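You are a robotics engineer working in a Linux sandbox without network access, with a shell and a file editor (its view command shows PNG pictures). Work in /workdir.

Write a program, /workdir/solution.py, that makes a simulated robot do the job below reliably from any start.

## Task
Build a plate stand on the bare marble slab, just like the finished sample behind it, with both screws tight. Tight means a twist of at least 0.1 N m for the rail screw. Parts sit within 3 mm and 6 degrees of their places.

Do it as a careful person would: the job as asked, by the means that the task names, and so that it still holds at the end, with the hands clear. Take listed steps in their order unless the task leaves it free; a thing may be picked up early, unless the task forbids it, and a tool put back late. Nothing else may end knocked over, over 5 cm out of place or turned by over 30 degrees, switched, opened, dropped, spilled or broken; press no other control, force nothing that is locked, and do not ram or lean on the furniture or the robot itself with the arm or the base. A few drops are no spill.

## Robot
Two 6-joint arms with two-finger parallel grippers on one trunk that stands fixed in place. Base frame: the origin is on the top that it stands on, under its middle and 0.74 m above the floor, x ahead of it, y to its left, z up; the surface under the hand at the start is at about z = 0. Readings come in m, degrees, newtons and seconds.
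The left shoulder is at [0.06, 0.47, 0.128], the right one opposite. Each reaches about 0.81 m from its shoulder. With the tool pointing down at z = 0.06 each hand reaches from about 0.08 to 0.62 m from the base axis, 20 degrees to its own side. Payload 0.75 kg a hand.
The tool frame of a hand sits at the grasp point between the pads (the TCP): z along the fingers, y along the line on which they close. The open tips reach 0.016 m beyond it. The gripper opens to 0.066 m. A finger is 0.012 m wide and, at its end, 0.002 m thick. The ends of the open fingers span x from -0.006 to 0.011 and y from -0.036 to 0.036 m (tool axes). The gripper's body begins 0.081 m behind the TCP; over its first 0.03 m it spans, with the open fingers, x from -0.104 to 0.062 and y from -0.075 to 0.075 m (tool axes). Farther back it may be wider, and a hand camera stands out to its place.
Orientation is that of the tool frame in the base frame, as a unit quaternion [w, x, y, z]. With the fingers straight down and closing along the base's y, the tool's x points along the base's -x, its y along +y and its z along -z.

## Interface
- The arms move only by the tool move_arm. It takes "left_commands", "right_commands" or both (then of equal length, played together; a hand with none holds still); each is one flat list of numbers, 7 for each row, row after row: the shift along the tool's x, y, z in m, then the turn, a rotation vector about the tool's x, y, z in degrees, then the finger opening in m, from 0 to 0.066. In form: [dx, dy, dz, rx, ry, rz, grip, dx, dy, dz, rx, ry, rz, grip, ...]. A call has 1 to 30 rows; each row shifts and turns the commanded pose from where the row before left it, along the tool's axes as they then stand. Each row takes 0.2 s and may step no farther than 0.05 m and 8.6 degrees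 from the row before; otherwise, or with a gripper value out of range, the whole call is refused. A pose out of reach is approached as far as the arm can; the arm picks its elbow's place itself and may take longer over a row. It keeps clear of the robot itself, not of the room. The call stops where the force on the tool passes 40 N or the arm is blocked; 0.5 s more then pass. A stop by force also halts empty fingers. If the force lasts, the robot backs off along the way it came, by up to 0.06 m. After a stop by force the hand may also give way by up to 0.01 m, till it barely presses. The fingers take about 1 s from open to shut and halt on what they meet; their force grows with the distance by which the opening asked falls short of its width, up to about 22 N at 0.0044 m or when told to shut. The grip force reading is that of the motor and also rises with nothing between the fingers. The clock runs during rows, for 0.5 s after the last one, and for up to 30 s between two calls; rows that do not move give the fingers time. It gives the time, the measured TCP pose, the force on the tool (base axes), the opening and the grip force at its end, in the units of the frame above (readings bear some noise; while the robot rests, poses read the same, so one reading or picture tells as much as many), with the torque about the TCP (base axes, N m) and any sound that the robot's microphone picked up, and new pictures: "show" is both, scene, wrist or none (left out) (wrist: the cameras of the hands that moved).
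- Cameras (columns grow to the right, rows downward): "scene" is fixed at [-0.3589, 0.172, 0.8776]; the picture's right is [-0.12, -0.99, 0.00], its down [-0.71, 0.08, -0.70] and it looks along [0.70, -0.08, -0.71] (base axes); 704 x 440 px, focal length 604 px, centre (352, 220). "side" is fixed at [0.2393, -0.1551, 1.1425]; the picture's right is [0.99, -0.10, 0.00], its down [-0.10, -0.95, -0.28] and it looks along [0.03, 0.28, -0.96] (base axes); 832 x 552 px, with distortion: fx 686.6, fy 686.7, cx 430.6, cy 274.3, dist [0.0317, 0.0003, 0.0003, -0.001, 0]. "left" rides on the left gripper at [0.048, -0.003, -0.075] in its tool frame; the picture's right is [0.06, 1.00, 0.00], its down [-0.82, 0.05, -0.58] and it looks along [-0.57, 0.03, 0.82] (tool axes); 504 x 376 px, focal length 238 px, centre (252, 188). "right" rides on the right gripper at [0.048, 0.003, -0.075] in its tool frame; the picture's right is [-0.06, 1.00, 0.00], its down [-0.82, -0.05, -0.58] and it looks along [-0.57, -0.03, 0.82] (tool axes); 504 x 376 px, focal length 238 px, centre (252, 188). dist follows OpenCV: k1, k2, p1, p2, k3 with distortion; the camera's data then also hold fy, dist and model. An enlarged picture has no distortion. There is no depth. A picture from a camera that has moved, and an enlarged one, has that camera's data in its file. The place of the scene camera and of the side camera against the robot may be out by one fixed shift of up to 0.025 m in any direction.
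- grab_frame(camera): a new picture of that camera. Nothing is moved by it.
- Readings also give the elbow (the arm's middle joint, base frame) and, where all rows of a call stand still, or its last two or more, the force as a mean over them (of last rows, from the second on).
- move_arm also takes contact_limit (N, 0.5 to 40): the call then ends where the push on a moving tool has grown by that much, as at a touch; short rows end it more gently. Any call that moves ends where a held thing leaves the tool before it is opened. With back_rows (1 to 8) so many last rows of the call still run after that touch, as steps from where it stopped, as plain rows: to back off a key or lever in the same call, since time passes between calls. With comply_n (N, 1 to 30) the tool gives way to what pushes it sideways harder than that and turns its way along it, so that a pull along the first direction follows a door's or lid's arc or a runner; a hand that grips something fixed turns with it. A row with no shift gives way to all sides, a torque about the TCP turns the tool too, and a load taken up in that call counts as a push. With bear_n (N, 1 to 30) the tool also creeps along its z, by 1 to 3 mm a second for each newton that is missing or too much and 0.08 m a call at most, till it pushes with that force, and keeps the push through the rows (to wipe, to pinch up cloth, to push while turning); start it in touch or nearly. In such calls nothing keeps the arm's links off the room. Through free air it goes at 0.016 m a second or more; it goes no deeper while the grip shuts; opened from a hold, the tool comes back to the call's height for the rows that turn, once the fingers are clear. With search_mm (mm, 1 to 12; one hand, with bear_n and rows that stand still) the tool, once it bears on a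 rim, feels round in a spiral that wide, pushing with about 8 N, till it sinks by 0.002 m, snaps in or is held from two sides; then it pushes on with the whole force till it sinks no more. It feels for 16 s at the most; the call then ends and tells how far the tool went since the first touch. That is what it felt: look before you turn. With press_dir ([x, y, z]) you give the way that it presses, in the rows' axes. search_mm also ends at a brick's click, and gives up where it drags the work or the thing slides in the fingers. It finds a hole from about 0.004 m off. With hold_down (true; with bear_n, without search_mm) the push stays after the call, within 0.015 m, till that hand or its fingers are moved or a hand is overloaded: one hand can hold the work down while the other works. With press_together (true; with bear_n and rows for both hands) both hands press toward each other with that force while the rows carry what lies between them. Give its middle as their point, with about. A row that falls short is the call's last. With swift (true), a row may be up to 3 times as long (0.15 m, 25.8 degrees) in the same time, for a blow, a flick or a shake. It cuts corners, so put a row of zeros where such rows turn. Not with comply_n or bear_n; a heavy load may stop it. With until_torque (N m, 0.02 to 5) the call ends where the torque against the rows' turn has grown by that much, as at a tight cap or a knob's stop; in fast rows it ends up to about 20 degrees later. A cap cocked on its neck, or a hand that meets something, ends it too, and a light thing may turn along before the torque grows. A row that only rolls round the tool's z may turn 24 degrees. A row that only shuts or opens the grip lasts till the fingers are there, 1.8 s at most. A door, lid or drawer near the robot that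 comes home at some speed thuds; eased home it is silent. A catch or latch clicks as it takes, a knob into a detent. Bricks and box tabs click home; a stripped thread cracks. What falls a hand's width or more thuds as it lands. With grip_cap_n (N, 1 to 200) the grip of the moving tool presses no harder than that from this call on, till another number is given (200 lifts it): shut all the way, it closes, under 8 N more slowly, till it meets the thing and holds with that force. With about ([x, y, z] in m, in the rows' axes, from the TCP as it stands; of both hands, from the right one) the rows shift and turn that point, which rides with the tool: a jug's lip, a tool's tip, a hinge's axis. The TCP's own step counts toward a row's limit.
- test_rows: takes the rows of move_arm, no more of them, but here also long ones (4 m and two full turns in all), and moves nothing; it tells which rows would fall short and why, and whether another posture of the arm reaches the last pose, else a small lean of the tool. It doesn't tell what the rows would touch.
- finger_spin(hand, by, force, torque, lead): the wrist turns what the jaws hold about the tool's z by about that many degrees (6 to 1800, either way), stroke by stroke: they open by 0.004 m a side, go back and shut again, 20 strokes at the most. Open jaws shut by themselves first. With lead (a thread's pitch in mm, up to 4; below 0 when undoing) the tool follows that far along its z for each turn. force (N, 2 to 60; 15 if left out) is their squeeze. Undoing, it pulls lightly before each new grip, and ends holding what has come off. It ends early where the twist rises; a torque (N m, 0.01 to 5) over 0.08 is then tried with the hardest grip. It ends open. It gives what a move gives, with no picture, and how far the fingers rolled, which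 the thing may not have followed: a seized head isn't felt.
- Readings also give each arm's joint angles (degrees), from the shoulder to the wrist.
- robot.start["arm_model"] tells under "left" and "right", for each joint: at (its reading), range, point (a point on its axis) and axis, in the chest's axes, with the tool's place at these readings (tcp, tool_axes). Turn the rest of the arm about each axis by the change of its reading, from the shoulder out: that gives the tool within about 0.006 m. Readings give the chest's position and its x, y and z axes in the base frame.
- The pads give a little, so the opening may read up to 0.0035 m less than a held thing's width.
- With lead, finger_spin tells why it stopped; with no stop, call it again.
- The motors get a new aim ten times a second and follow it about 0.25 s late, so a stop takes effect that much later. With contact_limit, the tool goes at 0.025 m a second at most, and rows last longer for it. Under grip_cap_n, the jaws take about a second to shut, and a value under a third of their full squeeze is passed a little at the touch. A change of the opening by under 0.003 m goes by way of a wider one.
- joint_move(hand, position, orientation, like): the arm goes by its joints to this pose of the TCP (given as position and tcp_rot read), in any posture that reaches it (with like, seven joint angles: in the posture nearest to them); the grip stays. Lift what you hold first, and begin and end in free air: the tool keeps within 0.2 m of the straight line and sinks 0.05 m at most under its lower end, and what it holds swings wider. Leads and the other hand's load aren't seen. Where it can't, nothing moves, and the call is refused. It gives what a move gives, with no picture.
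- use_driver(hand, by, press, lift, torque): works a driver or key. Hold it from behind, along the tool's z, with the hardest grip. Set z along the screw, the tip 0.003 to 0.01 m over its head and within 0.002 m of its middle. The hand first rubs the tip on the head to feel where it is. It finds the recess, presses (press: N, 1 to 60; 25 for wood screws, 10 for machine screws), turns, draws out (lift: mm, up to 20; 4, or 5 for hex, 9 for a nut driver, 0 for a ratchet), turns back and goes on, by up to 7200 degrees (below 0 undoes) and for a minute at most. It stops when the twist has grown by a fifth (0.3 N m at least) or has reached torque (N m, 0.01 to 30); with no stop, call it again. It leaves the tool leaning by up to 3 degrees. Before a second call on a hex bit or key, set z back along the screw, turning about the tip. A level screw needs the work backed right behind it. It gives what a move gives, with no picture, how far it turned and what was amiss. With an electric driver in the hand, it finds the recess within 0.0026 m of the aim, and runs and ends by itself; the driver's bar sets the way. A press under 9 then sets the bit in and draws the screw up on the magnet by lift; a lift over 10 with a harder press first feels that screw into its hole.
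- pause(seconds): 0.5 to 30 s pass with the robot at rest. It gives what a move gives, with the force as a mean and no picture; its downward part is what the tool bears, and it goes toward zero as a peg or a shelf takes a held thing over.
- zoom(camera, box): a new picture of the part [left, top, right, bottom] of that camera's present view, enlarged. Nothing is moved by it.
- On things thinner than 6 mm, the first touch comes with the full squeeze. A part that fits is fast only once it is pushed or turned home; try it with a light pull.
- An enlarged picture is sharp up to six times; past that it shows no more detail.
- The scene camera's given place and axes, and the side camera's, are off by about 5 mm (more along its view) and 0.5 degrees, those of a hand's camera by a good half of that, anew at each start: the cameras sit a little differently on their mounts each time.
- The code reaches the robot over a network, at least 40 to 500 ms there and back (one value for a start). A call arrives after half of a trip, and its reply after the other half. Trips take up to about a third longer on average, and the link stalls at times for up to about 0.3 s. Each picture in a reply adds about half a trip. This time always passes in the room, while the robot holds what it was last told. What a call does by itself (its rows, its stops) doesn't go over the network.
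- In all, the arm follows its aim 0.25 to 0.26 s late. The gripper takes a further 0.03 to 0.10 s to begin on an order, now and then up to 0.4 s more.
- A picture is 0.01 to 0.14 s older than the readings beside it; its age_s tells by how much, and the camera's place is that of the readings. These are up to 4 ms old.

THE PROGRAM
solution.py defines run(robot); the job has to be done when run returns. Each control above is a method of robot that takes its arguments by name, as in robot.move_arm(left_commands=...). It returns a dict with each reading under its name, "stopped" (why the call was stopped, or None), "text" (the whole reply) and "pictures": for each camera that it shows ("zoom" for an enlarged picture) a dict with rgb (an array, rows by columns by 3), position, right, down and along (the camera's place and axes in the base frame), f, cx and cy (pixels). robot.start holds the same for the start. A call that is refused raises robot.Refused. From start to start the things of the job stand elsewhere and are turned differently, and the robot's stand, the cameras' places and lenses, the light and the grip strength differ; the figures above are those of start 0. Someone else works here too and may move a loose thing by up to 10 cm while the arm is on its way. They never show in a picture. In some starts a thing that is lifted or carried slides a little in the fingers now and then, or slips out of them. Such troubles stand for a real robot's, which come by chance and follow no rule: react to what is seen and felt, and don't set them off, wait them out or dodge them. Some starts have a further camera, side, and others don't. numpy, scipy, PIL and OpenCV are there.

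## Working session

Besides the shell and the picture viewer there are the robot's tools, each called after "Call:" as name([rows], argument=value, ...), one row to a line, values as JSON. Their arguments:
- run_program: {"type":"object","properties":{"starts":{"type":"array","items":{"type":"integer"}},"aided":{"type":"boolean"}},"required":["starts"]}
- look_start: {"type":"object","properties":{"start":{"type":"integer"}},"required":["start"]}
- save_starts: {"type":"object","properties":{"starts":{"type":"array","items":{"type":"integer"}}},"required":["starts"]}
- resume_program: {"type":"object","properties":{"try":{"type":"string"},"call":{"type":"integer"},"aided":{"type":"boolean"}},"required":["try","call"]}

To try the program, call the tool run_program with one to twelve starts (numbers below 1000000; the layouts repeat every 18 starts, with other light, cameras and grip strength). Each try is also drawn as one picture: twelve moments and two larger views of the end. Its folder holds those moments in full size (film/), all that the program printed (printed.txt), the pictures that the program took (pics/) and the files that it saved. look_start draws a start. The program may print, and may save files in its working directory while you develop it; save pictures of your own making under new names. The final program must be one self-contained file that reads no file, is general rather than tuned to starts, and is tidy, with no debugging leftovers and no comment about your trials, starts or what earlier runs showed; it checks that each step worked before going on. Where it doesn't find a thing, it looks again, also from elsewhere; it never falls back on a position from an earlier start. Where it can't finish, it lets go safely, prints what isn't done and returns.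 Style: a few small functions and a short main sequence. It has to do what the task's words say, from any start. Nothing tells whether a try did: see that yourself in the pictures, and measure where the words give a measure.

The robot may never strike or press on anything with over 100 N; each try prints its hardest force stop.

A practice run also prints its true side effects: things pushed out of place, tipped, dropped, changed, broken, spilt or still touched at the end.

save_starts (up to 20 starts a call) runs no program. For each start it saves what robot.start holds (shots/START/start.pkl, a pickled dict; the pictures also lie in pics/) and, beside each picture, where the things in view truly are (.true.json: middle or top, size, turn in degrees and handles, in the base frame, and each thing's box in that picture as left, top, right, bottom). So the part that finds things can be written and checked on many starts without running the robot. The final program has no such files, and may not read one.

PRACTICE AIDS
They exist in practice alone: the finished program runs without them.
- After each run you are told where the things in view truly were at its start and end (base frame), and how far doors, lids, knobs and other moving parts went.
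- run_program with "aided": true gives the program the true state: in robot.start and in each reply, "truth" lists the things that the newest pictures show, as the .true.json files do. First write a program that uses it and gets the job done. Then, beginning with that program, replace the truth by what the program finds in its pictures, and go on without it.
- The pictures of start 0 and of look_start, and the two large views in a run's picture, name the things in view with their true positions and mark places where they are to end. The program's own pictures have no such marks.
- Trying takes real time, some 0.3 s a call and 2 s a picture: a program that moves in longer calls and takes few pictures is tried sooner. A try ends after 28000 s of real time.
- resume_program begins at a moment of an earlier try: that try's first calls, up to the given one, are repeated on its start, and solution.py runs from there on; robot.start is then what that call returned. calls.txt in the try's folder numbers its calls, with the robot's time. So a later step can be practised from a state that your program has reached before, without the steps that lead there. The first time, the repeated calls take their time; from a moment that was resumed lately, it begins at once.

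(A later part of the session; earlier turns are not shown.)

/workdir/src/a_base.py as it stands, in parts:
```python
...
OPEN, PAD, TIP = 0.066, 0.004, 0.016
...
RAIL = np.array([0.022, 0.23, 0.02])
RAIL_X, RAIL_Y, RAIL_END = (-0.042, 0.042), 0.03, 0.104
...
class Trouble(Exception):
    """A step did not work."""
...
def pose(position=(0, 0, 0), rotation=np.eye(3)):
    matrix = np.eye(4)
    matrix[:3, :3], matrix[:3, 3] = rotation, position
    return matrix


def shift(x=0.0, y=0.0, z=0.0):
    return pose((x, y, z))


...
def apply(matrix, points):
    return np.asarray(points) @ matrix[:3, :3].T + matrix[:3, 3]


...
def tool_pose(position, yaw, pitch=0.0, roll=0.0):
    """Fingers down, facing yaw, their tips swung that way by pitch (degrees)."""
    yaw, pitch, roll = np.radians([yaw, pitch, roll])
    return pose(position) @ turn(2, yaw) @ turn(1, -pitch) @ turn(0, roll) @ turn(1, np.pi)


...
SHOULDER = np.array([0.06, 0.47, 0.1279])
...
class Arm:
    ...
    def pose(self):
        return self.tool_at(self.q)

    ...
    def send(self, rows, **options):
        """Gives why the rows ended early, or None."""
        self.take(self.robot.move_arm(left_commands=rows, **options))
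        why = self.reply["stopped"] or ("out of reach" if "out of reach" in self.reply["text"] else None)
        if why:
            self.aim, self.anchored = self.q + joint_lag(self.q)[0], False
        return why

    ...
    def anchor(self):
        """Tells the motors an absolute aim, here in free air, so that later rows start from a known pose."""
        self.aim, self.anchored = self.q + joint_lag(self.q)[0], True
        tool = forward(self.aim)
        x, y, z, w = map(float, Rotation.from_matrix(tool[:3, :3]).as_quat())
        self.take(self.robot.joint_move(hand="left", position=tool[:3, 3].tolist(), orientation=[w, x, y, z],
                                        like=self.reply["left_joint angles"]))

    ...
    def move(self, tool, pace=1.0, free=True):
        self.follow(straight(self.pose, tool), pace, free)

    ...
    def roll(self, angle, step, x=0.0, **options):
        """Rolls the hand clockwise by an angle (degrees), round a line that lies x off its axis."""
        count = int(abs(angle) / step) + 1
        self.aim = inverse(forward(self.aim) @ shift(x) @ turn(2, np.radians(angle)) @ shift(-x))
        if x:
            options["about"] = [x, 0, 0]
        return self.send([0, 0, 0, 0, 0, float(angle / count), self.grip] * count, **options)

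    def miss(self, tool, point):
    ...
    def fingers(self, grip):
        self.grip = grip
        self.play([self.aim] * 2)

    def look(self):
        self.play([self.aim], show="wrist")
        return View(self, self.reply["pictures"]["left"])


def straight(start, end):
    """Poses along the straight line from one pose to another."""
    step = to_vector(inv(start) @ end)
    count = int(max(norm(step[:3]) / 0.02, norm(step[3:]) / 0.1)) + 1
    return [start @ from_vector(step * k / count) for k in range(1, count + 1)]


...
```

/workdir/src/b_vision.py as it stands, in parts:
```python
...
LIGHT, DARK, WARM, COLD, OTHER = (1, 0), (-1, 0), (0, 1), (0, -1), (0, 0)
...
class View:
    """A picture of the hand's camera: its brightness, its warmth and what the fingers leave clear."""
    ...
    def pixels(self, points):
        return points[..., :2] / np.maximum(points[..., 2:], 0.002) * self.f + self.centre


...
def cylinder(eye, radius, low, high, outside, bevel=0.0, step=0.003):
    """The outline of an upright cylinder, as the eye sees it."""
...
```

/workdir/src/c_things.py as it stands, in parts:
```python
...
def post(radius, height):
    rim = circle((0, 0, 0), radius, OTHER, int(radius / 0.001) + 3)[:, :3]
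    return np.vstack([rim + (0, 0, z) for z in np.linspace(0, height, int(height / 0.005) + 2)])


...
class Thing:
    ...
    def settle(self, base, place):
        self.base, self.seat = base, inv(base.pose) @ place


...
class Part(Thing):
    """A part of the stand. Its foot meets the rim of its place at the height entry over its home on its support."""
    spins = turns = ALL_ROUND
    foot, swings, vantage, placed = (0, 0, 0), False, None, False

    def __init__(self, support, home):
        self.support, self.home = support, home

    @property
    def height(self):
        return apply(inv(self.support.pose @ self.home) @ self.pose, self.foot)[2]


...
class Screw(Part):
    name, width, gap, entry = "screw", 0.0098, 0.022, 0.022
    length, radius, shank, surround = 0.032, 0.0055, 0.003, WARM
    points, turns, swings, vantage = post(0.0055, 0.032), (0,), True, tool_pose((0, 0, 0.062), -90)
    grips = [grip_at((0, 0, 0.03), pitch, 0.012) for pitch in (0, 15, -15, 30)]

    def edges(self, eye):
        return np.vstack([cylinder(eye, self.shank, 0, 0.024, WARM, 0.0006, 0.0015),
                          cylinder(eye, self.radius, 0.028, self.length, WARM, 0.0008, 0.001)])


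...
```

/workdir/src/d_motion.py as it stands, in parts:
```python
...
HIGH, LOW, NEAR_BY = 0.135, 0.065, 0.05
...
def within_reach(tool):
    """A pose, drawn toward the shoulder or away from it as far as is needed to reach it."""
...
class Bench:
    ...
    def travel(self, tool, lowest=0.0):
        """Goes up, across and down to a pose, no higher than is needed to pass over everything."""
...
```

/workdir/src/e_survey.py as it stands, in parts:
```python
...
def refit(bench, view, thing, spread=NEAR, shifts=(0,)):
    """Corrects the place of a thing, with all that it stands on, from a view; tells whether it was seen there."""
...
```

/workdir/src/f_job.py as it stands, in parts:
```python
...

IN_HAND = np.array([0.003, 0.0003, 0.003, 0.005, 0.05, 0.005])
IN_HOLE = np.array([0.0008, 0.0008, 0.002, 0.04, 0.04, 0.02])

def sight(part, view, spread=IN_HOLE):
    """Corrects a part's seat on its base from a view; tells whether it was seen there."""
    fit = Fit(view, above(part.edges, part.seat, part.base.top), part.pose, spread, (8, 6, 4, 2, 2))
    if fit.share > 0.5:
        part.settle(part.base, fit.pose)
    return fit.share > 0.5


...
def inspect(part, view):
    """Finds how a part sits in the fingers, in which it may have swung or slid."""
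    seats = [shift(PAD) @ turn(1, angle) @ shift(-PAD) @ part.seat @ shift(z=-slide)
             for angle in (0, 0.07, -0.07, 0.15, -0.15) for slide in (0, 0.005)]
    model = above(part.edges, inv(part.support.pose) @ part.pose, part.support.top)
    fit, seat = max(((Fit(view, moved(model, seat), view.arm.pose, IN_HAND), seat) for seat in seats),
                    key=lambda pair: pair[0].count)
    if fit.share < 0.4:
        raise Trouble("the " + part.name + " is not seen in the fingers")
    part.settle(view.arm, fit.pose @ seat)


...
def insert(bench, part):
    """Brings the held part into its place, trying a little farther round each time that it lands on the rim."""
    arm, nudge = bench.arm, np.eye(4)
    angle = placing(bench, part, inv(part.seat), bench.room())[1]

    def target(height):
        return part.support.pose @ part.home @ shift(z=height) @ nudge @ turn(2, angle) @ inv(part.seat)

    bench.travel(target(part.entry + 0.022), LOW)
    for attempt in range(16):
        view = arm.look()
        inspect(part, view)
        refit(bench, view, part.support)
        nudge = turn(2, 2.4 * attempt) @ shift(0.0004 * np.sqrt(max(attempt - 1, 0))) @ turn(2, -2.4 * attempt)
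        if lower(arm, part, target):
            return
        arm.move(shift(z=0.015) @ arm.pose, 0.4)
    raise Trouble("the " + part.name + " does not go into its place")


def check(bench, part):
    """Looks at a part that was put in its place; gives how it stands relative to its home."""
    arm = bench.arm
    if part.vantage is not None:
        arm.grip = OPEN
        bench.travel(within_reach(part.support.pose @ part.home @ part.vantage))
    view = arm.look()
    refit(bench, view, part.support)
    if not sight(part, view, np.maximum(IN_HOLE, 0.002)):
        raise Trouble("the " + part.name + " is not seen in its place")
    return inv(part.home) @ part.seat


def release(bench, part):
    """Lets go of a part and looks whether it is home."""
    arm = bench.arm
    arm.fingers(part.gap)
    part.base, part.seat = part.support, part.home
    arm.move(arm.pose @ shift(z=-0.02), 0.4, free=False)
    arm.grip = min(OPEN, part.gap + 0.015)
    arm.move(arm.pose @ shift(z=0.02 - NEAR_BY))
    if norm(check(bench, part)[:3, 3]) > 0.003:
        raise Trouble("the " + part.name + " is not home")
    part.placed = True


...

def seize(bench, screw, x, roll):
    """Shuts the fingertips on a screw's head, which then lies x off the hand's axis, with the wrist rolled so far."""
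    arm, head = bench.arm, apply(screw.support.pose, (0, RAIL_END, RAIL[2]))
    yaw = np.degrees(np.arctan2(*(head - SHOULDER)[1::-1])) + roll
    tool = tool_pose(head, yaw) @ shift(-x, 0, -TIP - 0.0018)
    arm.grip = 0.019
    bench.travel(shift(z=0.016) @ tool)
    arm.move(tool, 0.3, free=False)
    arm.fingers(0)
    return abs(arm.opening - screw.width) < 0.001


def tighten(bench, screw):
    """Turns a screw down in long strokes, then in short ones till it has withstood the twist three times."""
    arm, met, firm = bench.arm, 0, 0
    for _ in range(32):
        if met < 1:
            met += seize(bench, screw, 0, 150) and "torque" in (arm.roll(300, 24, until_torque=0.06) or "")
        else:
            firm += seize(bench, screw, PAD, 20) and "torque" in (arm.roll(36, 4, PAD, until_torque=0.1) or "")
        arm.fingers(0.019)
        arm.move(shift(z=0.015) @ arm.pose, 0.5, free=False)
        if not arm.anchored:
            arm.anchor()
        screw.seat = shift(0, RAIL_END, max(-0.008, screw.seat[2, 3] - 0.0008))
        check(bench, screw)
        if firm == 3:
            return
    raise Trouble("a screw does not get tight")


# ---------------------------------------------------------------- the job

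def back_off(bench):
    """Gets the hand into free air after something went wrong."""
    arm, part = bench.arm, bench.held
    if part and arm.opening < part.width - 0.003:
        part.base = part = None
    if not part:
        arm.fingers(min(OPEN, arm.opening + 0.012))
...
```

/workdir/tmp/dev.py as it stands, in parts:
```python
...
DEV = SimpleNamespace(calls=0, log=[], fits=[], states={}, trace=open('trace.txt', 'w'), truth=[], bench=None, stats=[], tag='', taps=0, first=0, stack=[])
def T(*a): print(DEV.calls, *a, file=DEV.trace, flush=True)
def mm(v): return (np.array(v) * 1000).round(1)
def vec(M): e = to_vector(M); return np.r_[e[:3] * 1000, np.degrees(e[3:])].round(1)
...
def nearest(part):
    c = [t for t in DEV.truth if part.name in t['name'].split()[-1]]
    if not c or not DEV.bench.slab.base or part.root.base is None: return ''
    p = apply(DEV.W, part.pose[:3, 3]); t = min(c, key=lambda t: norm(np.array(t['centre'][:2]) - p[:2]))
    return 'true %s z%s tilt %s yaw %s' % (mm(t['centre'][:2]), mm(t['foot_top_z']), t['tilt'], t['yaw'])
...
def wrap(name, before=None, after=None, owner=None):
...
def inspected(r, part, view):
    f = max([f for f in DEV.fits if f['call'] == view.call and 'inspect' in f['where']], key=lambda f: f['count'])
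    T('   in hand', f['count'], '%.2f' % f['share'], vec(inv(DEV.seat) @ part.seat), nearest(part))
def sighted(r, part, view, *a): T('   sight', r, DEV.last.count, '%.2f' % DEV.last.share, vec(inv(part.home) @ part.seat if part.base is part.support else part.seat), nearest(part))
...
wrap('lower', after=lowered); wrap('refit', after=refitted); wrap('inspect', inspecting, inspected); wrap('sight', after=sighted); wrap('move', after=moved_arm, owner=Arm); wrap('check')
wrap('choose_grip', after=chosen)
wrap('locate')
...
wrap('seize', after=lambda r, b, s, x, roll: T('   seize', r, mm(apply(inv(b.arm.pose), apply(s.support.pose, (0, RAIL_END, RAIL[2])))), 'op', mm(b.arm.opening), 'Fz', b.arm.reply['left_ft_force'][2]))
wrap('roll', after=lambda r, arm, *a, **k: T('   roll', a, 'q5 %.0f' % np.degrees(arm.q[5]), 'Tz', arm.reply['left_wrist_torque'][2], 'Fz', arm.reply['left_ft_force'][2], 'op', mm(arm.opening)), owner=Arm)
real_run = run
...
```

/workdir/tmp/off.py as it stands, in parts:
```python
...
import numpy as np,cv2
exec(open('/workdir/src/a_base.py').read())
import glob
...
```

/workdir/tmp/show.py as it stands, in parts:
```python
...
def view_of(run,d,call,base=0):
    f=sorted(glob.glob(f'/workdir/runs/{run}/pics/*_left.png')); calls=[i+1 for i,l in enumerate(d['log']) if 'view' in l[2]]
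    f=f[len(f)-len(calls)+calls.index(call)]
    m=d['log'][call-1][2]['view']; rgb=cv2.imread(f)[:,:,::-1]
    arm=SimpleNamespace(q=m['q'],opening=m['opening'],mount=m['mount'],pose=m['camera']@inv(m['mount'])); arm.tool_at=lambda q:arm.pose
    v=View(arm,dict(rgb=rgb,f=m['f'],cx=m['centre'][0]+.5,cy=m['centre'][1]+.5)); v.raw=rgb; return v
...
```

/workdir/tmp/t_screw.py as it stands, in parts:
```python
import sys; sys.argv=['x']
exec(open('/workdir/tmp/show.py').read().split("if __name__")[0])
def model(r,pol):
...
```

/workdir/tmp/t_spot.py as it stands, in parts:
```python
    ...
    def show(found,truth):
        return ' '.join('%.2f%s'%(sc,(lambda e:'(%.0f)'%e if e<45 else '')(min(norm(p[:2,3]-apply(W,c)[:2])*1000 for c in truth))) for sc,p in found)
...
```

```bash
cd /workdir; cp -r src old/src_022; python3 - <<'E'
import re
def sub(f,a,b):
    s=open(f).read(); assert s.count(a)==1,(f,a,s.count(a)); open(f,'w').write(s.replace(a,b))
A,B,C,D,S,J=['src/'+n for n in ('a_base.py','b_vision.py','c_things.py','d_motion.py','e_survey.py','f_job.py')]
sub(A,'''        return View(self, self.reply["pictures"]["left"])
''','''        return View(self, self.reply["pictures"]["left"])

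    def zoom(self, view, point):
        """A close-up of the part of a view round a point."""
        half = np.array([100, 75])
        middle = np.clip(view.pixels(apply(inv(view.camera), point)), half, view.bright.shape[::-1] - half)
        box = [int(side) for side in np.r_[middle - half, middle + half]]
        return View(self, self.robot.zoom(camera="left", box=box)["pictures"]["zoom"])
''')
sub(A,'''        """Rolls the hand clockwise by an angle (degrees), round a line that lies x off its axis."""
        count = int(abs(angle) / step) + 1
''','''        """Rolls the hand clockwise (degrees) round a line x off its axis; tells if a twist stopped it on the way."""
        count, start = int(angle / step) + 1, self.q[5]
''')
sub(A,'''        return self.send([0, 0, 0, 0, 0, float(angle / count), self.grip] * count, **options)
''','''        why = self.send([0, 0, 0, 0, 0, float(angle / count), self.grip] * count, **options)
        return "torque" in (why or "") and np.degrees(start - self.q[5]) < angle - 2.5 * step
''')
sub(C,'''    foot, swings, vantage, placed = (0, 0, 0), False, None, False
''','''    foot, swings, vantage, placed = (0, 0, 0), False, None, False
    play = np.array([0.003, 0.0003, 0.003, 0.005, 0.05, 0.005])
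''')
sub(C,'''    points, turns, swings, vantage = post(0.0055, 0.032), (0,), True, tool_pose((0, 0, 0.062), -90)
''','''    points, turns, vantage = post(0.0055, 0.032), (0,), tool_pose((0, 0, 0.062), -90)
    play = np.array([0.001, 0.0006, 0.001, 0.04, 0.05, 0.005])
''')
sub(C,'''        return np.vstack([cylinder(eye, self.shank, 0, 0.024, WARM, 0.0006, 0.0015),
                          cylinder(eye, self.radius, 0.028, self.length, WARM, 0.0008, 0.001)])
''','''        shank = cylinder(eye, 0.0031, 0, 0.028, (-1, 1), 0.0008, 0.001)
        return np.vstack([shank[shank[:, 2] < 0.028 - self.radius * (eye[2] - 0.028) / norm(eye[:2])],
                          cylinder(eye, self.radius, 0.028, self.length, WARM, 0.0008, 0.001)])
''')
sub(J,'''IN_HAND = np.array([0.003, 0.0003, 0.003, 0.005, 0.05, 0.005])
''','')
sub(J,'''    """Finds how a part sits in the fingers, in which it may have swung or slid."""''','''    """Finds how a part sits in the fingers, in which it may have swung or slid; tells whether it was seen."""''')
sub(J,'''view.arm.pose, IN_HAND), seat)''','''view.arm.pose, part.play), seat)''')
sub(J,'''    if fit.share < 0.4:
        raise Trouble("the " + part.name + " is not seen in the fingers")
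    part.settle(view.arm, fit.pose @ seat)
''','''    if fit.share > 0.35:
        part.settle(view.arm, fit.pose @ seat)
    return fit.share > 0.35
''')
sub(J,'''    bench.travel(target(part.entry + 0.022), LOW)
    for attempt in range(16):
        view = arm.look()
        inspect(part, view)
        refit(bench, view, part.support)
''','''    if part.swings:
        bench.travel(within_reach(part.support.pose @ part.home @ part.vantage), LOW)
        refit(bench, arm.look(), part.support)
    bench.travel(target(part.entry + 0.022), LOW)
    for attempt in range(16):
        view = arm.look()
        if not inspect(part, view):
            raise Trouble("the " + part.name + " is not seen in the fingers")
        refit(bench, view, part.support)
        if part.name == "screw":
            view = arm.zoom(view, part.pose[:3, 3])
            inspect(part, view)
            refit(bench, view, part.support)
''')
s=open(J).read()
a=s.index('def seize('); b=s.index('# ---------------------------------------------------------------- the job')
s=s[:a]+'''def seize(bench, screw, x, roll):
    """Shuts the fingertips on a screw's head, which then lies x off the hand's axis, with the wrist rolled so far."""
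    arm, head = bench.arm, apply(screw.support.pose, (0, RAIL_END, RAIL[2]))
    yaw = np.degrees(np.arctan2(*(head - SHOULDER)[1::-1])) + roll
    tool = tool_pose(head, yaw) @ shift(-x, 0, -TIP - 0.0018)
    arm.grip = 0.019
    bench.travel(shift(z=0.016) @ tool)
    arm.move(tool, 0.3, free=False)
    arm.fingers(0)
    return abs(arm.opening - screw.width) < 0.001


def twist(bench, screw, torque):
    """One stroke on a screw, long for a light torque and else short; tells whether the screw withstood it."""
    arm = bench.arm
    x, angle, step = (0, 300, 24) if torque < 0.1 else (PAD, 48, 4)
    withstood = seize(bench, screw, x, angle / 2) and arm.roll(angle, step, x, until_torque=torque)
    arm.fingers(0.019)
    arm.move(shift(z=0.015) @ arm.pose, 0.5, free=False)
    if not arm.anchored:
        arm.anchor()
    survey_home(bench, screw)
    return withstood


def tighten(bench, screw):
    """Turns a screw down, twists it as hard as the fingers can, and tests it twice with the torque that is asked."""
    for _ in range(4):
        any(twist(bench, screw, 0.06) for _ in range(9))
        for _ in range(2):
            twist(bench, screw, 0.16)
        if all(twist(bench, screw, 0.1) for _ in range(2)):
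            screw.seat = screw.home = shift(0, RAIL_END, -0.008)
            check(bench, screw)
            return
    raise Trouble("a screw does not get tight")


'''+s[b:]
a=s.index('def check('); b=s.index('def release(')
s=s[:a]+'''def survey_home(bench, part):
    arm = bench.arm
    if part.vantage is not None:
        arm.grip = OPEN
        bench.travel(within_reach(part.support.pose @ part.home @ part.vantage))
    view = arm.look()
    refit(bench, view, part.support)
    return view


def check(bench, part):
    """Looks at a part that was put in its place; gives how it stands relative to its home."""
    if not sight(part, survey_home(bench, part), np.maximum(IN_HOLE, 0.002)):
        raise Trouble("the " + part.name + " is not seen in its place")
    return inv(part.home) @ part.seat


'''+s[b:]
open(J,'w').write(s)
d='tmp/dev.py'
sub(d,"T('   in hand', f['count']","T('   in hand', r, f['count']")
sub(d,"T('   roll', a, 'q5","T('   roll', r, a, k, 'q5")
sub(d,"vec(inv(DEV.seat) @ part.seat), nearest(part))","vec(inv(DEV.seat) @ part.seat), mm(part.seat[:3, 3]), nearest(part))")
sub(d,"wrap('choose_grip'","wrap('survey_home', after=lambda r, b, p: T('      ', nearest(p)) if 'tighten' in DEV.stack else 0)\nwrap('choose_grip'")
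sub('tmp/show.py',"f=sorted(glob.glob(f'/workdir/runs/{run}/pics/*_left.png'))","f=sorted(glob.glob(f'/workdir/runs/{run}/pics/*_left.png')+glob.glob(f'/workdir/runs/{run}/pics/*_zoom.png'),key=lambda n:int(n.split('/')[-1].split('_')[0]))")
E
tmp/build.sh tmp/dev.py
```

```text
(no output)
```

Call:
run_program(starts=[0,4,9,2,7,13], aided=true)

```text
start 0: the program ran to its end; ended at 1778 s after 943 calls; force stops 0; side effects: none; picture: runs/023_start0/film.png
truly, at the start (base frame, m): beech rail middle [0.41, 0.314, 0.01], turned 90.0 degrees; short peg middle [0.198, 0.403, 0.039], turned 104.0 degrees; short peg middle [0.207, 0.368, 0.039], turned 104.0 degrees; short peg middle [0.216, 0.333, 0.039], turned 104.0 degrees; short peg middle [0.224, 0.298, 0.039], turned 104.0 degrees; short peg middle [0.233, 0.264, 0.039], turned 104.0 degrees; beech rail middle [0.556, 0.374, 0.01], turned -83.0 degrees; long peg middle [0.245, 0.415, 0.059], turned 104.0 degrees; long peg middle [0.254, 0.38, 0.059], turned 104.0 degrees; long peg middle [0.262, 0.345, 0.059], turned 104.0 degrees; long peg middle [0.271, 0.31, 0.059], turned 104.0 degrees; long peg middle [0.28, 0.275, 0.059], turned 104.0 degrees; cutlery beaker middle [0.487, 0.129, 0.043], turned -62.0 degrees; rail screw middle [0.243, 0.225, 0.022], turned 104.0 degrees; rail screw middle [0.289, 0.236, 0.022], turned 104.0 degrees; filter bowl middle [0.36, -0.428, 0.08], turned -90.0 degrees
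truly, at the end (base frame, m): beech rail middle [0.31, 0.03, 0.028], turned 89.0 degrees; short peg middle [0.194, 0.403, 0.039], turned 105.0 degrees; short peg middle [0.203, 0.368, 0.039], turned 105.0 degrees; short peg middle [0.212, 0.334, 0.039], turned 105.0 degrees; short peg middle [0.221, 0.299, 0.039], turned 105.0 degrees; short peg middle [0.231, 0.264, 0.039], turned 105.0 degrees; beech rail middle [0.395, 0.03, 0.028], turned -91.0 degrees; long peg middle [0.393, -0.046, 0.075], turned 119.0 degrees; long peg middle [0.394, -0.01, 0.076], turned 91.0 degrees; long peg middle [0.393, 0.013, 0.084], turned 93.0 degrees; long peg middle [0.268, 0.311, 0.059], turned 105.0 degrees; long peg middle [0.277, 0.276, 0.059], turned 105.0 degrees; cutlery beaker middle [0.351, -0.121, 0.061], turned -78.0 degrees; rail screw middle [0.311, 0.135, 0.026], turned 26.0 degrees; rail screw middle [0.395, 0.134, 0.026], turned -97.0 degrees; filter bowl middle [0.36, -0.428, 0.08], turned -90.0 degrees
Trying again: a screw does not get tight
Trying again: a screw does not get tight
Trying again: a screw does not get tight
Trying again: the peg is not seen in its place
Trying again: the peg is not where it was

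  File "solution.py", line 926, in fetch
    survey(bench, [part.root])
    ~~~~~~^^^^^^^^^^^^^^^^^^^^
  File "solution.py", line 1158, in g
    try: r = f(*a, **k)
             ~^^^^^^^^^
  File "solution.py", line 863, in survey
    for score, guess in spot(views, thing.marks, thing.yaws, 8):
                                    ^^^^^^^^^^^
AttributeError: 'Slab' object has no attribute 'marks'

b1 r1 r1 !303 !446 s1 !703 s1 p1 p6 !924 !931 | 943 calls 2541 s

start 4: the program ran to its end; ended at 306 s after 173 calls; force stops 0; side effects: dr screw1 is still touched; picture: runs/023_start4/film.png
truly, at the start (base frame, m): beech rail middle [0.39, 0.305, 0.01], turned -90.0 degrees; short peg middle [0.283, 0.45, 0.039], turned 91.0 degrees; short peg middle [0.283, 0.414, 0.039], turned 91.0 degrees; short peg middle [0.284, 0.378, 0.039], turned 91.0 degrees; short peg middle [0.285, 0.342, 0.039], turned 91.0 degrees; short peg middle [0.286, 0.306, 0.039], turned 91.0 degrees; beech rail middle [0.515, 0.365, 0.01], turned 116.0 degrees; long peg middle [0.331, 0.452, 0.059], turned 91.0 degrees; long peg middle [0.331, 0.416, 0.059], turned 91.0 degrees; long peg middle [0.332, 0.38, 0.059], turned 91.0 degrees; long peg middle [0.333, 0.344, 0.059], turned 91.0 degrees; long peg middle [0.334, 0.308, 0.059], turned 91.0 degrees; cutlery beaker middle [0.491, 0.203, 0.043], turned 139.0 degrees; rail screw middle [0.287, 0.266, 0.022], turned 91.0 degrees; rail screw middle [0.335, 0.268, 0.022], turned 91.0 degrees; bare marble slab middle [0.35, 0.0, 0.016], turned -90.0 degrees
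truly, at the end (base frame, m): beech rail middle [0.308, 0.03, 0.028], turned 90.0 degrees; short peg middle [0.282, 0.451, 0.039], turned 91.0 degrees; short peg middle [0.283, 0.415, 0.039], turned 91.0 degrees; short peg middle [0.284, 0.379, 0.039], turned 91.0 degrees; short peg middle [0.285, 0.343, 0.039], turned 91.0 degrees; short peg middle [0.285, 0.307, 0.039], turned 91.0 degrees; beech rail middle [0.392, 0.03, 0.028], turned 90.0 degrees; long peg middle [0.33, 0.451, 0.059], turned 91.0 degrees; long peg middle [0.331, 0.415, 0.059], turned 91.0 degrees; long peg middle [0.332, 0.379, 0.059], turned 91.0 degrees; long peg middle [0.333, 0.344, 0.059], turned 91.0 degrees; long peg middle [0.333, 0.308, 0.059], turned 91.0 degrees; cutlery beaker middle [0.35, -0.121, 0.061], turned 107.0 degrees; rail screw middle [0.286, 0.267, 0.022], turned 91.0 degrees; rail screw middle [0.391, 0.12, 0.04], turned 4.0 degrees; bare marble slab middle [0.35, 0.0, 0.016], turned -90.0 degrees
Trying again: the screw is not seen in its place
Trying again: the fingers missed the screw
Trying again: the fingers missed the screw
Not done: the fingers missed the screw
b1 r1 r1 !137 !149 !161 !173 | 173 calls 366 s

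start 9: the program ran to its end; ended at 2135 s after 1136 calls; force stops 0; side effects: dr peg00 is still touched; picture: runs/023_start9/film.png
truly, at the start (base frame, m): beech rail middle [0.312, 0.397, 0.01], turned -97.0 degrees; short peg middle [0.075, 0.361, 0.039], turned 91.0 degrees; short peg middle [0.075, 0.325, 0.039], turned 91.0 degrees; short peg middle [0.075, 0.289, 0.039], turned 91.0 degrees; short peg middle [0.076, 0.253, 0.039], turned 91.0 degrees; short peg middle [0.076, 0.217, 0.039], turned 91.0 degrees; beech rail middle [0.402, 0.431, 0.01], turned -92.0 degrees; long peg middle [0.123, 0.361, 0.059], turned 91.0 degrees; long peg middle [0.123, 0.325, 0.059], turned 91.0 degrees; long peg middle [0.123, 0.289, 0.059], turned 91.0 degrees; long peg middle [0.124, 0.253, 0.059], turned 91.0 degrees; long peg middle [0.124, 0.217, 0.059], turned 91.0 degrees; cutlery beaker middle [0.389, 0.232, 0.043], turned -122.0 degrees; rail screw middle [0.077, 0.177, 0.022], turned 91.0 degrees; rail screw middle [0.125, 0.177, 0.022], turned 91.0 degrees; filter bowl middle [0.26, -0.482, 0.08], turned 13.0 degrees
truly, at the end (base frame, m): beech rail middle [0.208, 0.081, 0.028], turned -90.0 degrees; short peg middle [0.073, 0.365, 0.039], turned 91.0 degrees; short peg middle [0.074, 0.329, 0.039], turned 91.0 degrees; short peg middle [0.075, 0.293, 0.039], turned 91.0 degrees; short peg middle [0.075, 0.257, 0.039], turned 91.0 degrees; short peg middle [0.076, 0.221, 0.039], turned 91.0 degrees; beech rail middle [0.291, 0.081, 0.028], turned -90.0 degrees; long peg middle [0.291, 0.005, 0.075], turned 108.0 degrees; long peg middle [0.291, 0.043, 0.075], turned 91.0 degrees; long peg middle [0.291, 0.081, 0.075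], turned 103.0 degrees; long peg middle [0.291, 0.119, 0.075], turned 104.0 degrees; long peg middle [0.291, 0.157, 0.075], turned 93.0 degrees; cutlery beaker middle [0.25, -0.071, 0.061], turned -166.0 degrees; rail screw middle [0.207, 0.184, 0.026], turned -100.0 degrees; rail screw middle [0.291, 0.185, 0.026], turned -157.0 degrees; filter bowl middle [0.26, -0.482, 0.08], turned 13.0 degrees
Trying again: a screw does not get tight
Trying again: a screw does not get tight
Trying again: a screw does not get tight
Trying again: the hand can't get at the peg
Trying again: the hand can't get at the peg
Trying again: the hand can't get at the peg
Not done: the hand can't get at the peg
b1 r3 r1 !286 !439 s1 !702 s2 p3 p1 p1 p1 p1 !1007 !1050 !1093 !1136 | 1136 calls 3036 s

start 2: the program ran to its end; ended at 383 s after 217 calls; force stops 0; side effects: none; picture: runs/023_start2/film.png
truly, at the start (base frame, m): beech rail middle [0.082, 0.241, 0.01], turned -112.0 degrees; short peg middle [0.299, 0.454, 0.039], turned 87.0 degrees; short peg middle [0.298, 0.418, 0.039], turned 87.0 degrees; short peg middle [0.296, 0.382, 0.039], turned 87.0 degrees; short peg middle [0.294, 0.346, 0.039], turned 87.0 degrees; short peg middle [0.292, 0.31, 0.039], turned 87.0 degrees; beech rail middle [0.464, 0.287, 0.01], turned -106.0 degrees; long peg middle [0.347, 0.451, 0.059], turned 87.0 degrees; long peg middle [0.345, 0.416, 0.059], turned 87.0 degrees; long peg middle [0.344, 0.38, 0.059], turned 87.0 degrees; long peg middle [0.342, 0.344, 0.059], turned 87.0 degrees; long peg middle [0.34, 0.308, 0.059], turned 87.0 degrees; cutlery beaker middle [0.491, 0.096, 0.043], turned 83.0 degrees; rail screw middle [0.29, 0.27, 0.022], turned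 87.0 degrees; rail screw middle [0.338, 0.268, 0.022], turned 87.0 degrees; filter bowl middle [0.36, -0.428, 0.08], turned -90.0 degrees
truly, at the end (base frame, m): beech rail middle [0.306, 0.031, 0.028], turned -89.0 degrees; short peg middle [0.299, 0.455, 0.039], turned 87.0 degrees; short peg middle [0.297, 0.419, 0.039], turned 87.0 degrees; short peg middle [0.295, 0.383, 0.039], turned 87.0 degrees; short peg middle [0.293, 0.347, 0.039], turned 87.0 degrees; short peg middle [0.291, 0.311, 0.039], turned 87.0 degrees; beech rail middle [0.392, 0.032, 0.028], turned -90.0 degrees; long peg middle [0.347, 0.452, 0.059], turned 87.0 degrees; long peg middle [0.345, 0.416, 0.059], turned 87.0 degrees; long peg middle [0.343, 0.38, 0.059], turned 87.0 degrees; long peg middle [0.341, 0.344, 0.059], turned 87.0 degrees; long peg middle [0.339, 0.308, 0.059], turned 87.0 degrees; cutlery beaker middle [0.349, -0.119, 0.061], turned 58.0 degrees; rail screw middle [0.288, 0.271, 0.022], turned 87.0 degrees; rail screw middle [0.457, 0.116, 0.004], turned -119.0 degrees; filter bowl middle [0.36, -0.428, 0.08], turned -90.0 degrees
Trying again: the beaker is not where it was
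Trying again: the screw is not seen in its place
Trying again: the screw is not seen in its place
Trying again: the screw is not seen in its place
Not done: the fingers missed the screw
!32 b1 r1 r1 !152 !179 !205 !217 | 217 calls 480 s

start 7: the program ran to its end; ended at 9 s after 4 calls; force stops 0; side effects: none; picture: runs/023_start7/film.png
truly, at the start (base frame, m): beech rail middle [0.524, 0.302, 0.01], turned 107.0 degrees; short peg middle [0.266, 0.426, 0.039], turned 88.0 degrees; short peg middle [0.265, 0.39, 0.039], turned 88.0 degrees; short peg middle [0.263, 0.354, 0.039], turned 88.0 degrees; short peg middle [0.262, 0.318, 0.039], turned 88.0 degrees; short peg middle [0.26, 0.282, 0.039], turned 88.0 degrees; beech rail middle [0.404, 0.311, 0.01], turned -83.0 degrees; long peg middle [0.314, 0.424, 0.059], turned 88.0 degrees; long peg middle [0.313, 0.388, 0.059], turned 88.0 degrees; long peg middle [0.311, 0.353, 0.059], turned 88.0 degrees; long peg middle [0.31, 0.317, 0.059], turned 88.0 degrees; long peg middle [0.308, 0.281, 0.059], turned 88.0 degrees; cutlery beaker middle [0.545, 0.123, 0.043], turned 69.0 degrees; rail screw middle [0.259, 0.243, 0.022], turned 88.0 degrees; rail screw middle [0.307, 0.241, 0.022], turned 88.0 degrees; bare marble slab middle [0.35, 0.0, 0.016], turned -90.0 degrees
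truly, at the end (base frame, m): beech rail middle [0.524, 0.302, 0.01], turned 107.0 degrees; short peg middle [0.266, 0.426, 0.039], turned 88.0 degrees; short peg middle [0.265, 0.39, 0.039], turned 88.0 degrees; short peg middle [0.263, 0.354, 0.039], turned 88.0 degrees; short peg middle [0.262, 0.318, 0.039], turned 88.0 degrees; short peg middle [0.26, 0.282, 0.039], turned 88.0 degrees; beech rail middle [0.404, 0.311, 0.01], turned -83.0 degrees; long peg middle [0.314, 0.424, 0.059], turned 88.0 degrees; long peg middle [0.313, 0.388, 0.059], turned 88.0 degrees; long peg middle [0.311, 0.353, 0.059], turned 88.0 degrees; long peg middle [0.31, 0.317, 0.059], turned 88.0 degrees; long peg middle [0.308, 0.281, 0.059], turned 88.0 degrees; cutlery beaker middle [0.545, 0.123, 0.043], turned 69.0 degrees; rail screw middle [0.259, 0.243, 0.022], turned 88.0 degrees; rail screw middle [0.307, 0.241, 0.022], turned 88.0 degrees; cross screwdriver middle [0.485, -0.142, 0.015], turned -91.0 degrees
Not done: the right hand is in the way
 | 4 calls 9 s

start 13: the program ran to its end; ended at 369 s after 244 calls; force stops 0; side effects: dr screw1 is still touched; picture: runs/023_start13/film.png
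truly, at the start (base frame, m): beech rail middle [0.241, 0.297, 0.01], turned 104.0 degrees; short peg middle [0.061, 0.277, 0.039], turned 100.0 degrees; short peg middle [0.067, 0.241, 0.039], turned 100.0 degrees; short peg middle [0.073, 0.206, 0.039], turned 100.0 degrees; short peg middle [0.079, 0.17, 0.039], turned 100.0 degrees; short peg middle [0.085, 0.135, 0.039], turned 100.0 degrees; beech rail middle [0.369, 0.375, 0.01], turned 62.0 degrees; long peg middle [0.108, 0.285, 0.059], turned 100.0 degrees; long peg middle [0.114, 0.249, 0.059], turned 100.0 degrees; long peg middle [0.12, 0.214, 0.059], turned 100.0 degrees; long peg middle [0.126, 0.178, 0.059], turned 100.0 degrees; long peg middle [0.132, 0.143, 0.059], turned 100.0 degrees; cutlery beaker middle [0.419, 0.185, 0.043], turned 97.0 degrees; rail screw middle [0.092, 0.095, 0.022], turned 100.0 degrees; rail screw middle [0.139, 0.103, 0.022], turned 100.0 degrees; filter bowl middle [0.26, -0.428, 0.08], turned -90.0 degrees
truly, at the end (base frame, m): beech rail middle [0.291, 0.03, 0.028], turned 90.0 degrees; short peg middle [0.061, 0.277, 0.039], turned 100.0 degrees; short peg middle [0.067, 0.242, 0.039], turned 100.0 degrees; short peg middle [0.073, 0.206, 0.039], turned 100.0 degrees; short peg middle [0.079, 0.171, 0.039], turned 100.0 degrees; short peg middle [0.085, 0.136, 0.039], turned 100.0 degrees; beech rail middle [0.209, 0.03, 0.028], turned -90.0 degrees; long peg middle [0.108, 0.286, 0.059], turned 100.0 degrees; long peg middle [0.114, 0.25, 0.059], turned 100.0 degrees; long peg middle [0.12, 0.215, 0.059], turned 100.0 degrees; long peg middle [0.126, 0.179, 0.059], turned 100.0 degrees; long peg middle [0.132, 0.144, 0.059], turned 100.0 degrees; cutlery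 beaker middle [0.251, -0.121, 0.061], turned 67.0 degrees; rail screw middle [0.092, 0.096, 0.022], turned 100.0 degrees; rail screw middle [0.291, 0.118, 0.04], turned 179.0 degrees; bare marble slab middle [0.25, 0.0, 0.016], turned -90.0 degrees
Trying again: the arm was stopped: stopped in row 1 (left hand): the held thing left the tool; the commanded pose is now the measured one
Trying again: the screw is not seen in its place
Trying again: the fingers missed the screw
Trying again: the fingers missed the screw
Not done: the fingers missed the screw
b1 !68 r1 r9 !210 !222 !233 !244 | 244 calls 489 s
```

```bash
cd /workdir; grep -A22 "mount screw" runs/023_start4/trace.txt | cut -c1-190; echo ------; grep -A45 "mount screw" runs/023_start2/trace.txt | cut -c1-190; echo -----; cut -c1-250 runs/023_start7/trace.txt; cat runs/023_start7/calls.txt
```

```text
109 === mount screw 3
110    grip [0] q [ 38.2   6.9 117.8  -0.   55.3 127.9]
113    refit block True 393 0.63 [ 1.2 -1.4  1.8  0.  -0.1 -0.2]
118    holding op 9.7 33.3
122    in hand True 33 0.77 [-0.5 -1.9 -4.2 -0.4  0.7 -0. ] [ 2.7 -0.5 45.8] true [391. 134.] z[58. 90.] tilt 1 yaw -90.0
122    refit rail True 117 0.85 [-0.  -0.   0.3  0.   0.  -0. ]
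123    ! zoom 2.51 times; it has an f, cx and cy of its own F None
123    in hand True 41 0.69 [-0.1 -0.1 -0.2  0.1  0.4  0. ] [ 2.7 -0.6 46. ] true [391. 134.] z[58. 90.] tilt 1 yaw -90.0
123    refit rail True 27 0.93 [ 0.1  0.   0.6  0.1 -0.   0. ]
124      to [-0.  0. 27.] at [-0.4  0.8 25.9] F [2.5, -2.9, 1.7] op 9.7
125      to [-0.  0. 17.] at [ 0.4  1.  18.3] F [-2.8, 2.8, 4.9] op 9.7
126      to [-0.  0. 11.] at [ 0.8 -2.2 17.7] F [0.4, -2.2, 11.8] op 9.7
126    lower False 17.7
128    in hand True 37 0.73 [-0.1  2.1 -4.7  2.9  0.   0.1] [ 4.8 -0.8 50.7] true [392. 133.] z[53. 86.] tilt 7 yaw -90.0
128    refit rail True 113 0.84 [-0.3  0.4  0.1  0.1  0.   0.1]
129    ! zoom 2.51 times; it has an f, cx and cy of its own F None
129    in hand True 41 0.65 [ 0.   0.3  0.6  0.4 -0.1  0. ] [ 5.  -0.7 50.1] true [392. 133.] z[53. 86.] tilt 7 yaw -90.0
129    refit rail False 24 0.77 [-0.1  0.1  0.1  0.  -0.  -0. ]
130      to [ 0. -0. 27.] at [-0.5 -0.4 27.9] F [6.7, -7.5, -0.3] op 9.7
131      to [ 0. -0. 17.] at [ 0.8  1.1 17.6] F [1.0, -0.4, 3.9] op 9.7
132      to [ 0. -0. 11.] at [ 0.7  0.1 14.4] F [1.5, -1.5, 8.5] op 9.7
132    lower True 14.4
137    refit rail True 186 0.85 [ 0.2 -0.3  0.5  0.   0.   0. ]
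------
128 === mount screw 3
129    grip [0] q [ 33.7   5.7 119.5  -0.   54.8 122.1]
132    refit block True 290 0.47 [ 0.4 -0.1  1.1  0.2  0.   0.2]
137    holding op 9.8 19.9
141    in hand True 38 0.67 [-0.9 -0.1 -0.7 -0.1  1.7 -0.1] [ 4.6 -0.9 41.4] true [390. 134.] z[58. 90.] tilt 3 yaw -90.0
141    refit rail True 119 0.76 [-0.2 -0.1  0.2  0.   0.  -0.1]
142    ! zoom 2.51 times; it has an f, cx and cy of its own F None
142    in hand True 48 0.77 [ 0.1 -0.5 -0.6 -0.4  0.4 -0. ] [ 4.1 -0.9 41.9] true [390. 134.] z[58. 90.] tilt 3 yaw -90.0
142    refit rail True 28 0.85 [ 0.   0.1  0.6  0.   0.  -0. ]
143      to [-0.  0. 27.] at [-0.1  0.1 27.3] F [2.5, -2.6, 1.8] op 9.8
144      to [-0.  0. 17.] at [-1.2  0.6 16.3] F [-1.1, 1.3, 2.6] op 9.8
145      to [-0.  0. 11.] at [-0.9  0.6 11.1] F [0.0, -0.6, 2.6] op 9.8
146      to [-0.  0.  5.] at [-1.3  0.9  4.9] F [2.0, -0.8, 2.7] op 9.8
147      to [-0.  0. -1.] at [ 0.6  0.  -0.5] F [-3.1, 3.0, 1.7] op 9.8
147    lower True -0.5
152    refit rail True 180 0.83 [-0.2 -0.2  0.1 -0.1 -0.  -0. ]
152    sight False 14 0.38 [0. 0. 0. 0. 0. 0.] true [392. 134.] z[16. 48.] tilt 0 yaw -85.0
152 TROUBLE in check : the screw is not seen in its place
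156    grip [0] q [43.5 27.2 84.3  0.2 68.5 15.1]
160    refit slab True 45 0.90 [-0.1  0.4 -0.  -0.   0.   0.1]
165    holding op 9.8 20.5
168    in hand True 42 0.74 [ 0.3 -1.  -0.1 -1.6 -0.1 -0. ] [ 2.6  0.3 41.1] true [392. 134.] z[62. 94.] tilt 0 yaw -145.0
168    refit rail True 116 0.74 [ 1.   0.6  0.4 -0.1  0.  -1. ]
169    ! zoom 2.51 times; it has an f, cx and cy of its own F None
169    in hand True 46 0.75 [ 0.1 -0.4 -0.9  0.3 -0.2  0. ] [ 2.2  0.5 42. ] true [392. 134.] z[62. 94.] tilt 0 yaw -145.0
169    refit rail True 41 0.95 [ 0.   0.3  0.6  0.1 -0.  -0. ]
170      to [-0.  0. 27.] at [-0.3 -0.4 26.6] F [0.2, 0.0, 3.1] op 9.8
171      to [-0.  0. 17.] at [-0.1  0.1 17.2] F [0.3, 0.0, 2.8] op 9.8
172      to [-0.  0. 11.] at [-0.7  0.5 11.1] F [0.6, -1.4, 2.2] op 9.8
173      to [-0.  0.  5.] at [-1.2  0.5  4.6] F [0.9, 0.3, 2.9] op 9.8
174      to [-0.  0. -1.] at [-0.7  0.1 -0.1] F [-1.2, 0.7, 4.0] op 9.8
174    lower True -0.1
179    refit rail True 175 0.81 [-0.3 -0.1 -0.1 -0.1 -0.   0.1]
179    sight False 10 0.27 [0. 0. 0. 0. 0. 0.] true [393. 136.] z[18. 50.] tilt 0 yaw -149.0
179 TROUBLE in check : the screw is not seen in its place
183    grip [0] q [43.2 27.3 84.2  0.2 68.6 14. ]
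187    refit slab True 43 0.90 [-2.  -0.4 -0.  -0.   0.   1.5]
192    holding op 9.8 19.5
196    in hand True 24 0.67 [ 2.5 -5.2  0.6 -7.6 -3.2 -0.2] [-1.9  2.5 39.8] true [390. 132.] z[61. 95.] tilt 5 yaw 153.0
196    refit rail True 128 0.78 [ 2.2 -0.3  0.4 -0.   0.  -1.2]
197    ! zoom 2.51 times; it has an f, cx and cy of its own F None
197    in hand True 15 0.38 [ 0.1 -1.4 -5.  -1.4 -0.   0.1] [-4.   2.9 44.5] true [390. 132.] z[61. 94.] tilt 5 yaw 153.0
197    refit rail True 39 0.83 [ 0.   0.3  0.9  0.1 -0.  -0. ]
198      to [-0.  0. 27.] at [ 0.4 -0.8 26.2] F [-3.2, 4.0, 0.0] op 9.8
199      to [-0. -0. 17.] at [-0.3  0.9 15.8] F [0.8, -1.3, 3.6] op 9.8
200      to [-0. -0. 11.] at [-0.   0.6 14. ] F [-1.8, 1.5, 7.3] op 9.8
-----
1    ! move_arm right joints allow a turn about the tool's z of: [0.0, 0.0] / stops so far: 1 / stopped in row 24 (right hand): the arm was blocked; the commanded pose is now the measured one F [-1.2, -0.3, -1.3]
2    ! move_arm right hand out of reach, approached as far as the arm can: row 1 (row 1: joint 3, 5 at its end (1 is at the shoulder); short by 0.02 m and 0.0 degrees) / right joints allow a turn about the tool's z of: [0.0, 0.0] / stops so far: 1 F 
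3    ! move_arm right hand out of reach, approached as far as the arm can: row 1 (row 1: joint 3, 5 at its end (1 is at the shoulder); short by 0.019 m and 0.0 degrees) / right joints allow a turn about the tool's z of: [0.0, 0.0] / stops so far: 1 F
4    ! move_arm right hand out of reach, approached as far as the arm can: row 1 (row 1: joint 3, 5 at its end (1 is at the shoulder); short by 0.02 m and 0.0 degrees) / right joints allow a turn about the tool's z of: [0.0, 0.0] / stops so far: 1 F 
1 6.0 s move_arm
2 6.9 s move_arm
3 7.8 s move_arm
4 8.7 s move_arm
```

```bash
cd /workdir; grep -E "roll|seize|true|TROUBLE|mount" runs/023_start0/trace.txt | sed -n '/mount screw 3/,$p' | cut -c1-130 | awk 'NR<62'
```

```text
107 === mount screw 3
120    in hand True 27 0.44 [-0.4  6.4 -4.3  8.5  0.3 -0. ] [10.6 -0.4 45.3] true [393. 133.] z[59. 92.] tilt 1 yaw -90.0
121    in hand True 34 0.58 [  0.7  -8.3   0.9 -11.   -0.7  -0. ] [ 2.3  0.3 45.6] true [393. 134.] z[59. 91.] tilt 1 yaw -90.0
131    sight True 24 0.65 [-0.5 -0.1 -0.6  0.2 -0.6 -0. ] true [392. 134.] z[16. 48.] tilt 0 yaw 8.0
135    seize True [-1.4 -0.5 16.1] op 9.9 Fz 3.0
136    ! move_arm stopped in row 3 (left hand): the torque grew by the amount asked; the commanded pose is now the measured one F 
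136    roll True (300, 24, 0) {'until_torque': 0.06} q5 132 Tz 0.04 Fz -2.0 op 9.9
142        true [392. 134.] z[16. 48.] tilt 0 yaw -4.0
146    seize True [ 4.4 -0.5 17.2] op 9.7 Fz 5.3
147    roll False (48, 4, 0.004) {'until_torque': 0.16} q5 -27 Tz 0.08 Fz 8.2 op 9.7
151        true [392. 134.] z[16. 48.] tilt 0 yaw -52.0
154    seize True [ 3.4 -0.7 17.8] op 9.9 Fz 4.4
155    roll False (48, 4, 0.004) {'until_torque': 0.16} q5 -27 Tz -0.02 Fz 6.0 op 9.9
159        true [392. 134.] z[16. 48.] tilt 0 yaw -98.0
162    seize True [ 3.3 -0.6 16.3] op 9.7 Fz 6.0
163    roll False (48, 4, 0.004) {'until_torque': 0.1} q5 -26 Tz 0.07 Fz 7.7 op 9.7
167        true [392. 134.] z[16. 48.] tilt 0 yaw -144.0
171    seize True [ 1.   1.2 16.8] op 9.7 Fz 5.8
172    roll False (300, 24, 0) {'until_torque': 0.06} q5 -153 Tz -0.02 Fz 2.2 op 9.7
177        true [392. 134.] z[15. 47.] tilt 0 yaw -84.0
181    seize True [-0.8  1.1 18.1] op 9.7 Fz 6.7
182    roll False (300, 24, 0) {'until_torque': 0.06} q5 -154 Tz 0.01 Fz 2.2 op 9.9
187        true [392. 134.] z[14. 46.] tilt 0 yaw -27.0
191    seize True [ 1.   1.1 16.2] op 9.9 Fz 6.5
192    ! move_arm stopped in row 6 (left hand): the torque grew by the amount asked; the commanded pose is now the measured one F 
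192    roll True (300, 24, 0) {'until_torque': 0.06} q5 38 Tz -0.08 Fz 1.5 op 9.9
198        true [392. 134.] z[14. 46.] tilt 0 yaw -135.0
201    seize True [ 4.1 -0.2 16.1] op 9.7 Fz 5.2
202    roll False (48, 4, 0.004) {'until_torque': 0.16} q5 -27 Tz 0.14 Fz 10.5 op 9.7
206        true [392. 134.] z[13. 45.] tilt 0 yaw 177.0
209    seize True [ 3.4  0.1 15.8] op 9.7 Fz 6.6
210    roll False (48, 4, 0.004) {'until_torque': 0.16} q5 -26 Tz 0.23 Fz 8.6 op 9.7
214        true [392. 134.] z[13. 45.] tilt 0 yaw 128.0
217    seize True [ 3.4 -0.1 16. ] op 9.9 Fz 8.9
218    ! move_arm stopped in row 13 (left hand): the torque grew by the amount asked; the commanded pose is now the measured one F
218    roll False (48, 4, 0.004) {'until_torque': 0.1} q5 -26 Tz -0.03 Fz 3.4 op 9.7
223        true [392. 134.] z[13. 45.] tilt 0 yaw 83.0
227    seize True [ 0.1 -0.6 17. ] op 9.7 Fz 5.7
228    roll False (300, 24, 0) {'until_torque': 0.06} q5 -154 Tz 0.03 Fz 5.4 op 9.7
233        true [392. 134.] z[12. 44.] tilt 0 yaw 146.0
237    seize True [ 0.1 -0.4 16.2] op 9.9 Fz 6.1
238    ! move_arm stopped in row 7 (left hand): the torque grew by the amount asked; the commanded pose is now the measured one F 
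238    roll True (300, 24, 0) {'until_torque': 0.06} q5 15 Tz -0.04 Fz 3.0 op 9.9
244        true [392. 134.] z[12. 44.] tilt 0 yaw 16.0
247    seize True [ 3.2 -0.3 16.5] op 9.9 Fz 6.9
248    roll False (48, 4, 0.004) {'until_torque': 0.16} q5 -26 Tz 0.1 Fz 7.0 op 9.9
252        true [392. 134.] z[12. 44.] tilt 0 yaw -30.0
255    seize True [ 3.8  0.  16.1] op 9.7 Fz 6.7
256    roll False (48, 4, 0.004) {'until_torque': 0.16} q5 -27 Tz 0.15 Fz 10.8 op 9.7
260        true [392. 134.] z[12. 44.] tilt 0 yaw -82.0
263    seize True [ 3.2  0.2 15.8] op 9.9 Fz 8.1
264    ! move_arm stopped in row 12 (left hand): the torque grew by the amount asked; the commanded pose is now the measured one F
264    roll False (48, 4, 0.004) {'until_torque': 0.1} q5 -18 Tz -0.07 Fz 2.7 op 9.7
269        true [392. 134.] z[12. 44.] tilt 0 yaw -122.0
272    seize True [-0.3 -0.8 16.1] op 9.9 Fz 4.8
273    ! move_arm stopped in row 6 (left hand): the torque grew by the amount asked; the commanded pose is now the measured one F 
273    roll True (300, 24, 0) {'until_torque': 0.06} q5 43 Tz -0.02 Fz -2.3 op 9.9
279        true [392. 134.] z[11. 43.] tilt 0 yaw 137.0
282    seize True [ 2.2  0.4 16.3] op 9.7 Fz 5.8
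283    roll False (48, 4, 0.004) {'until_torque': 0.16} q5 -27 Tz 0.1 Fz 10.2 op 9.7
287        true [392. 134.] z[11. 43.] tilt 0 yaw 88.0
```

```bash
cd /workdir; cat > tmp/strokes.py <<'E'
import sys,re
for run in sys.argv[1:]:
    print('==',run); cur=''
    for l in open(f'/workdir/runs/{run}/trace.txt'):
        if '=== mount screw' in l or 'TROUBLE' in l: print(l.strip()[:80])
        m=re.search(r'seize (\w+) \[(.*?)\]',l)
        if m: cur=m[2]; row='--'
        m=re.search(r'stopped in row (\d+)',l)
        if m: row=m[1]
        m=re.search(r'^(\d+) +roll (\w+) \((\d+).*torque\': ([\d.]+)} q5 (\S+) Tz (\S+) Fz (\S+)',l)
        if m: cur=f'{m[1]} {m[3]}/{m[4]} row {row} q{m[5]} T{m[6]} F{m[7]}'
        m=re.search(r'^\d+ +true \[(.*?)\] z\[(\d+).*yaw (\S+)',l)
        if m: print('  ',cur,'z',m[2],'yaw',m[3][:-2],end='\n'); cur=''
E
python3 tmp/strokes.py 023_start0 | sed -n '18,200p' | paste - - | column -t -s$'\t' | cut -c1-130; python3 tmp/strokes.py 023_start9 | paste - - | column -t -s$'\t'| cut -c1-130
```

```text
bash: column: command not found
bash: column: command not found
```

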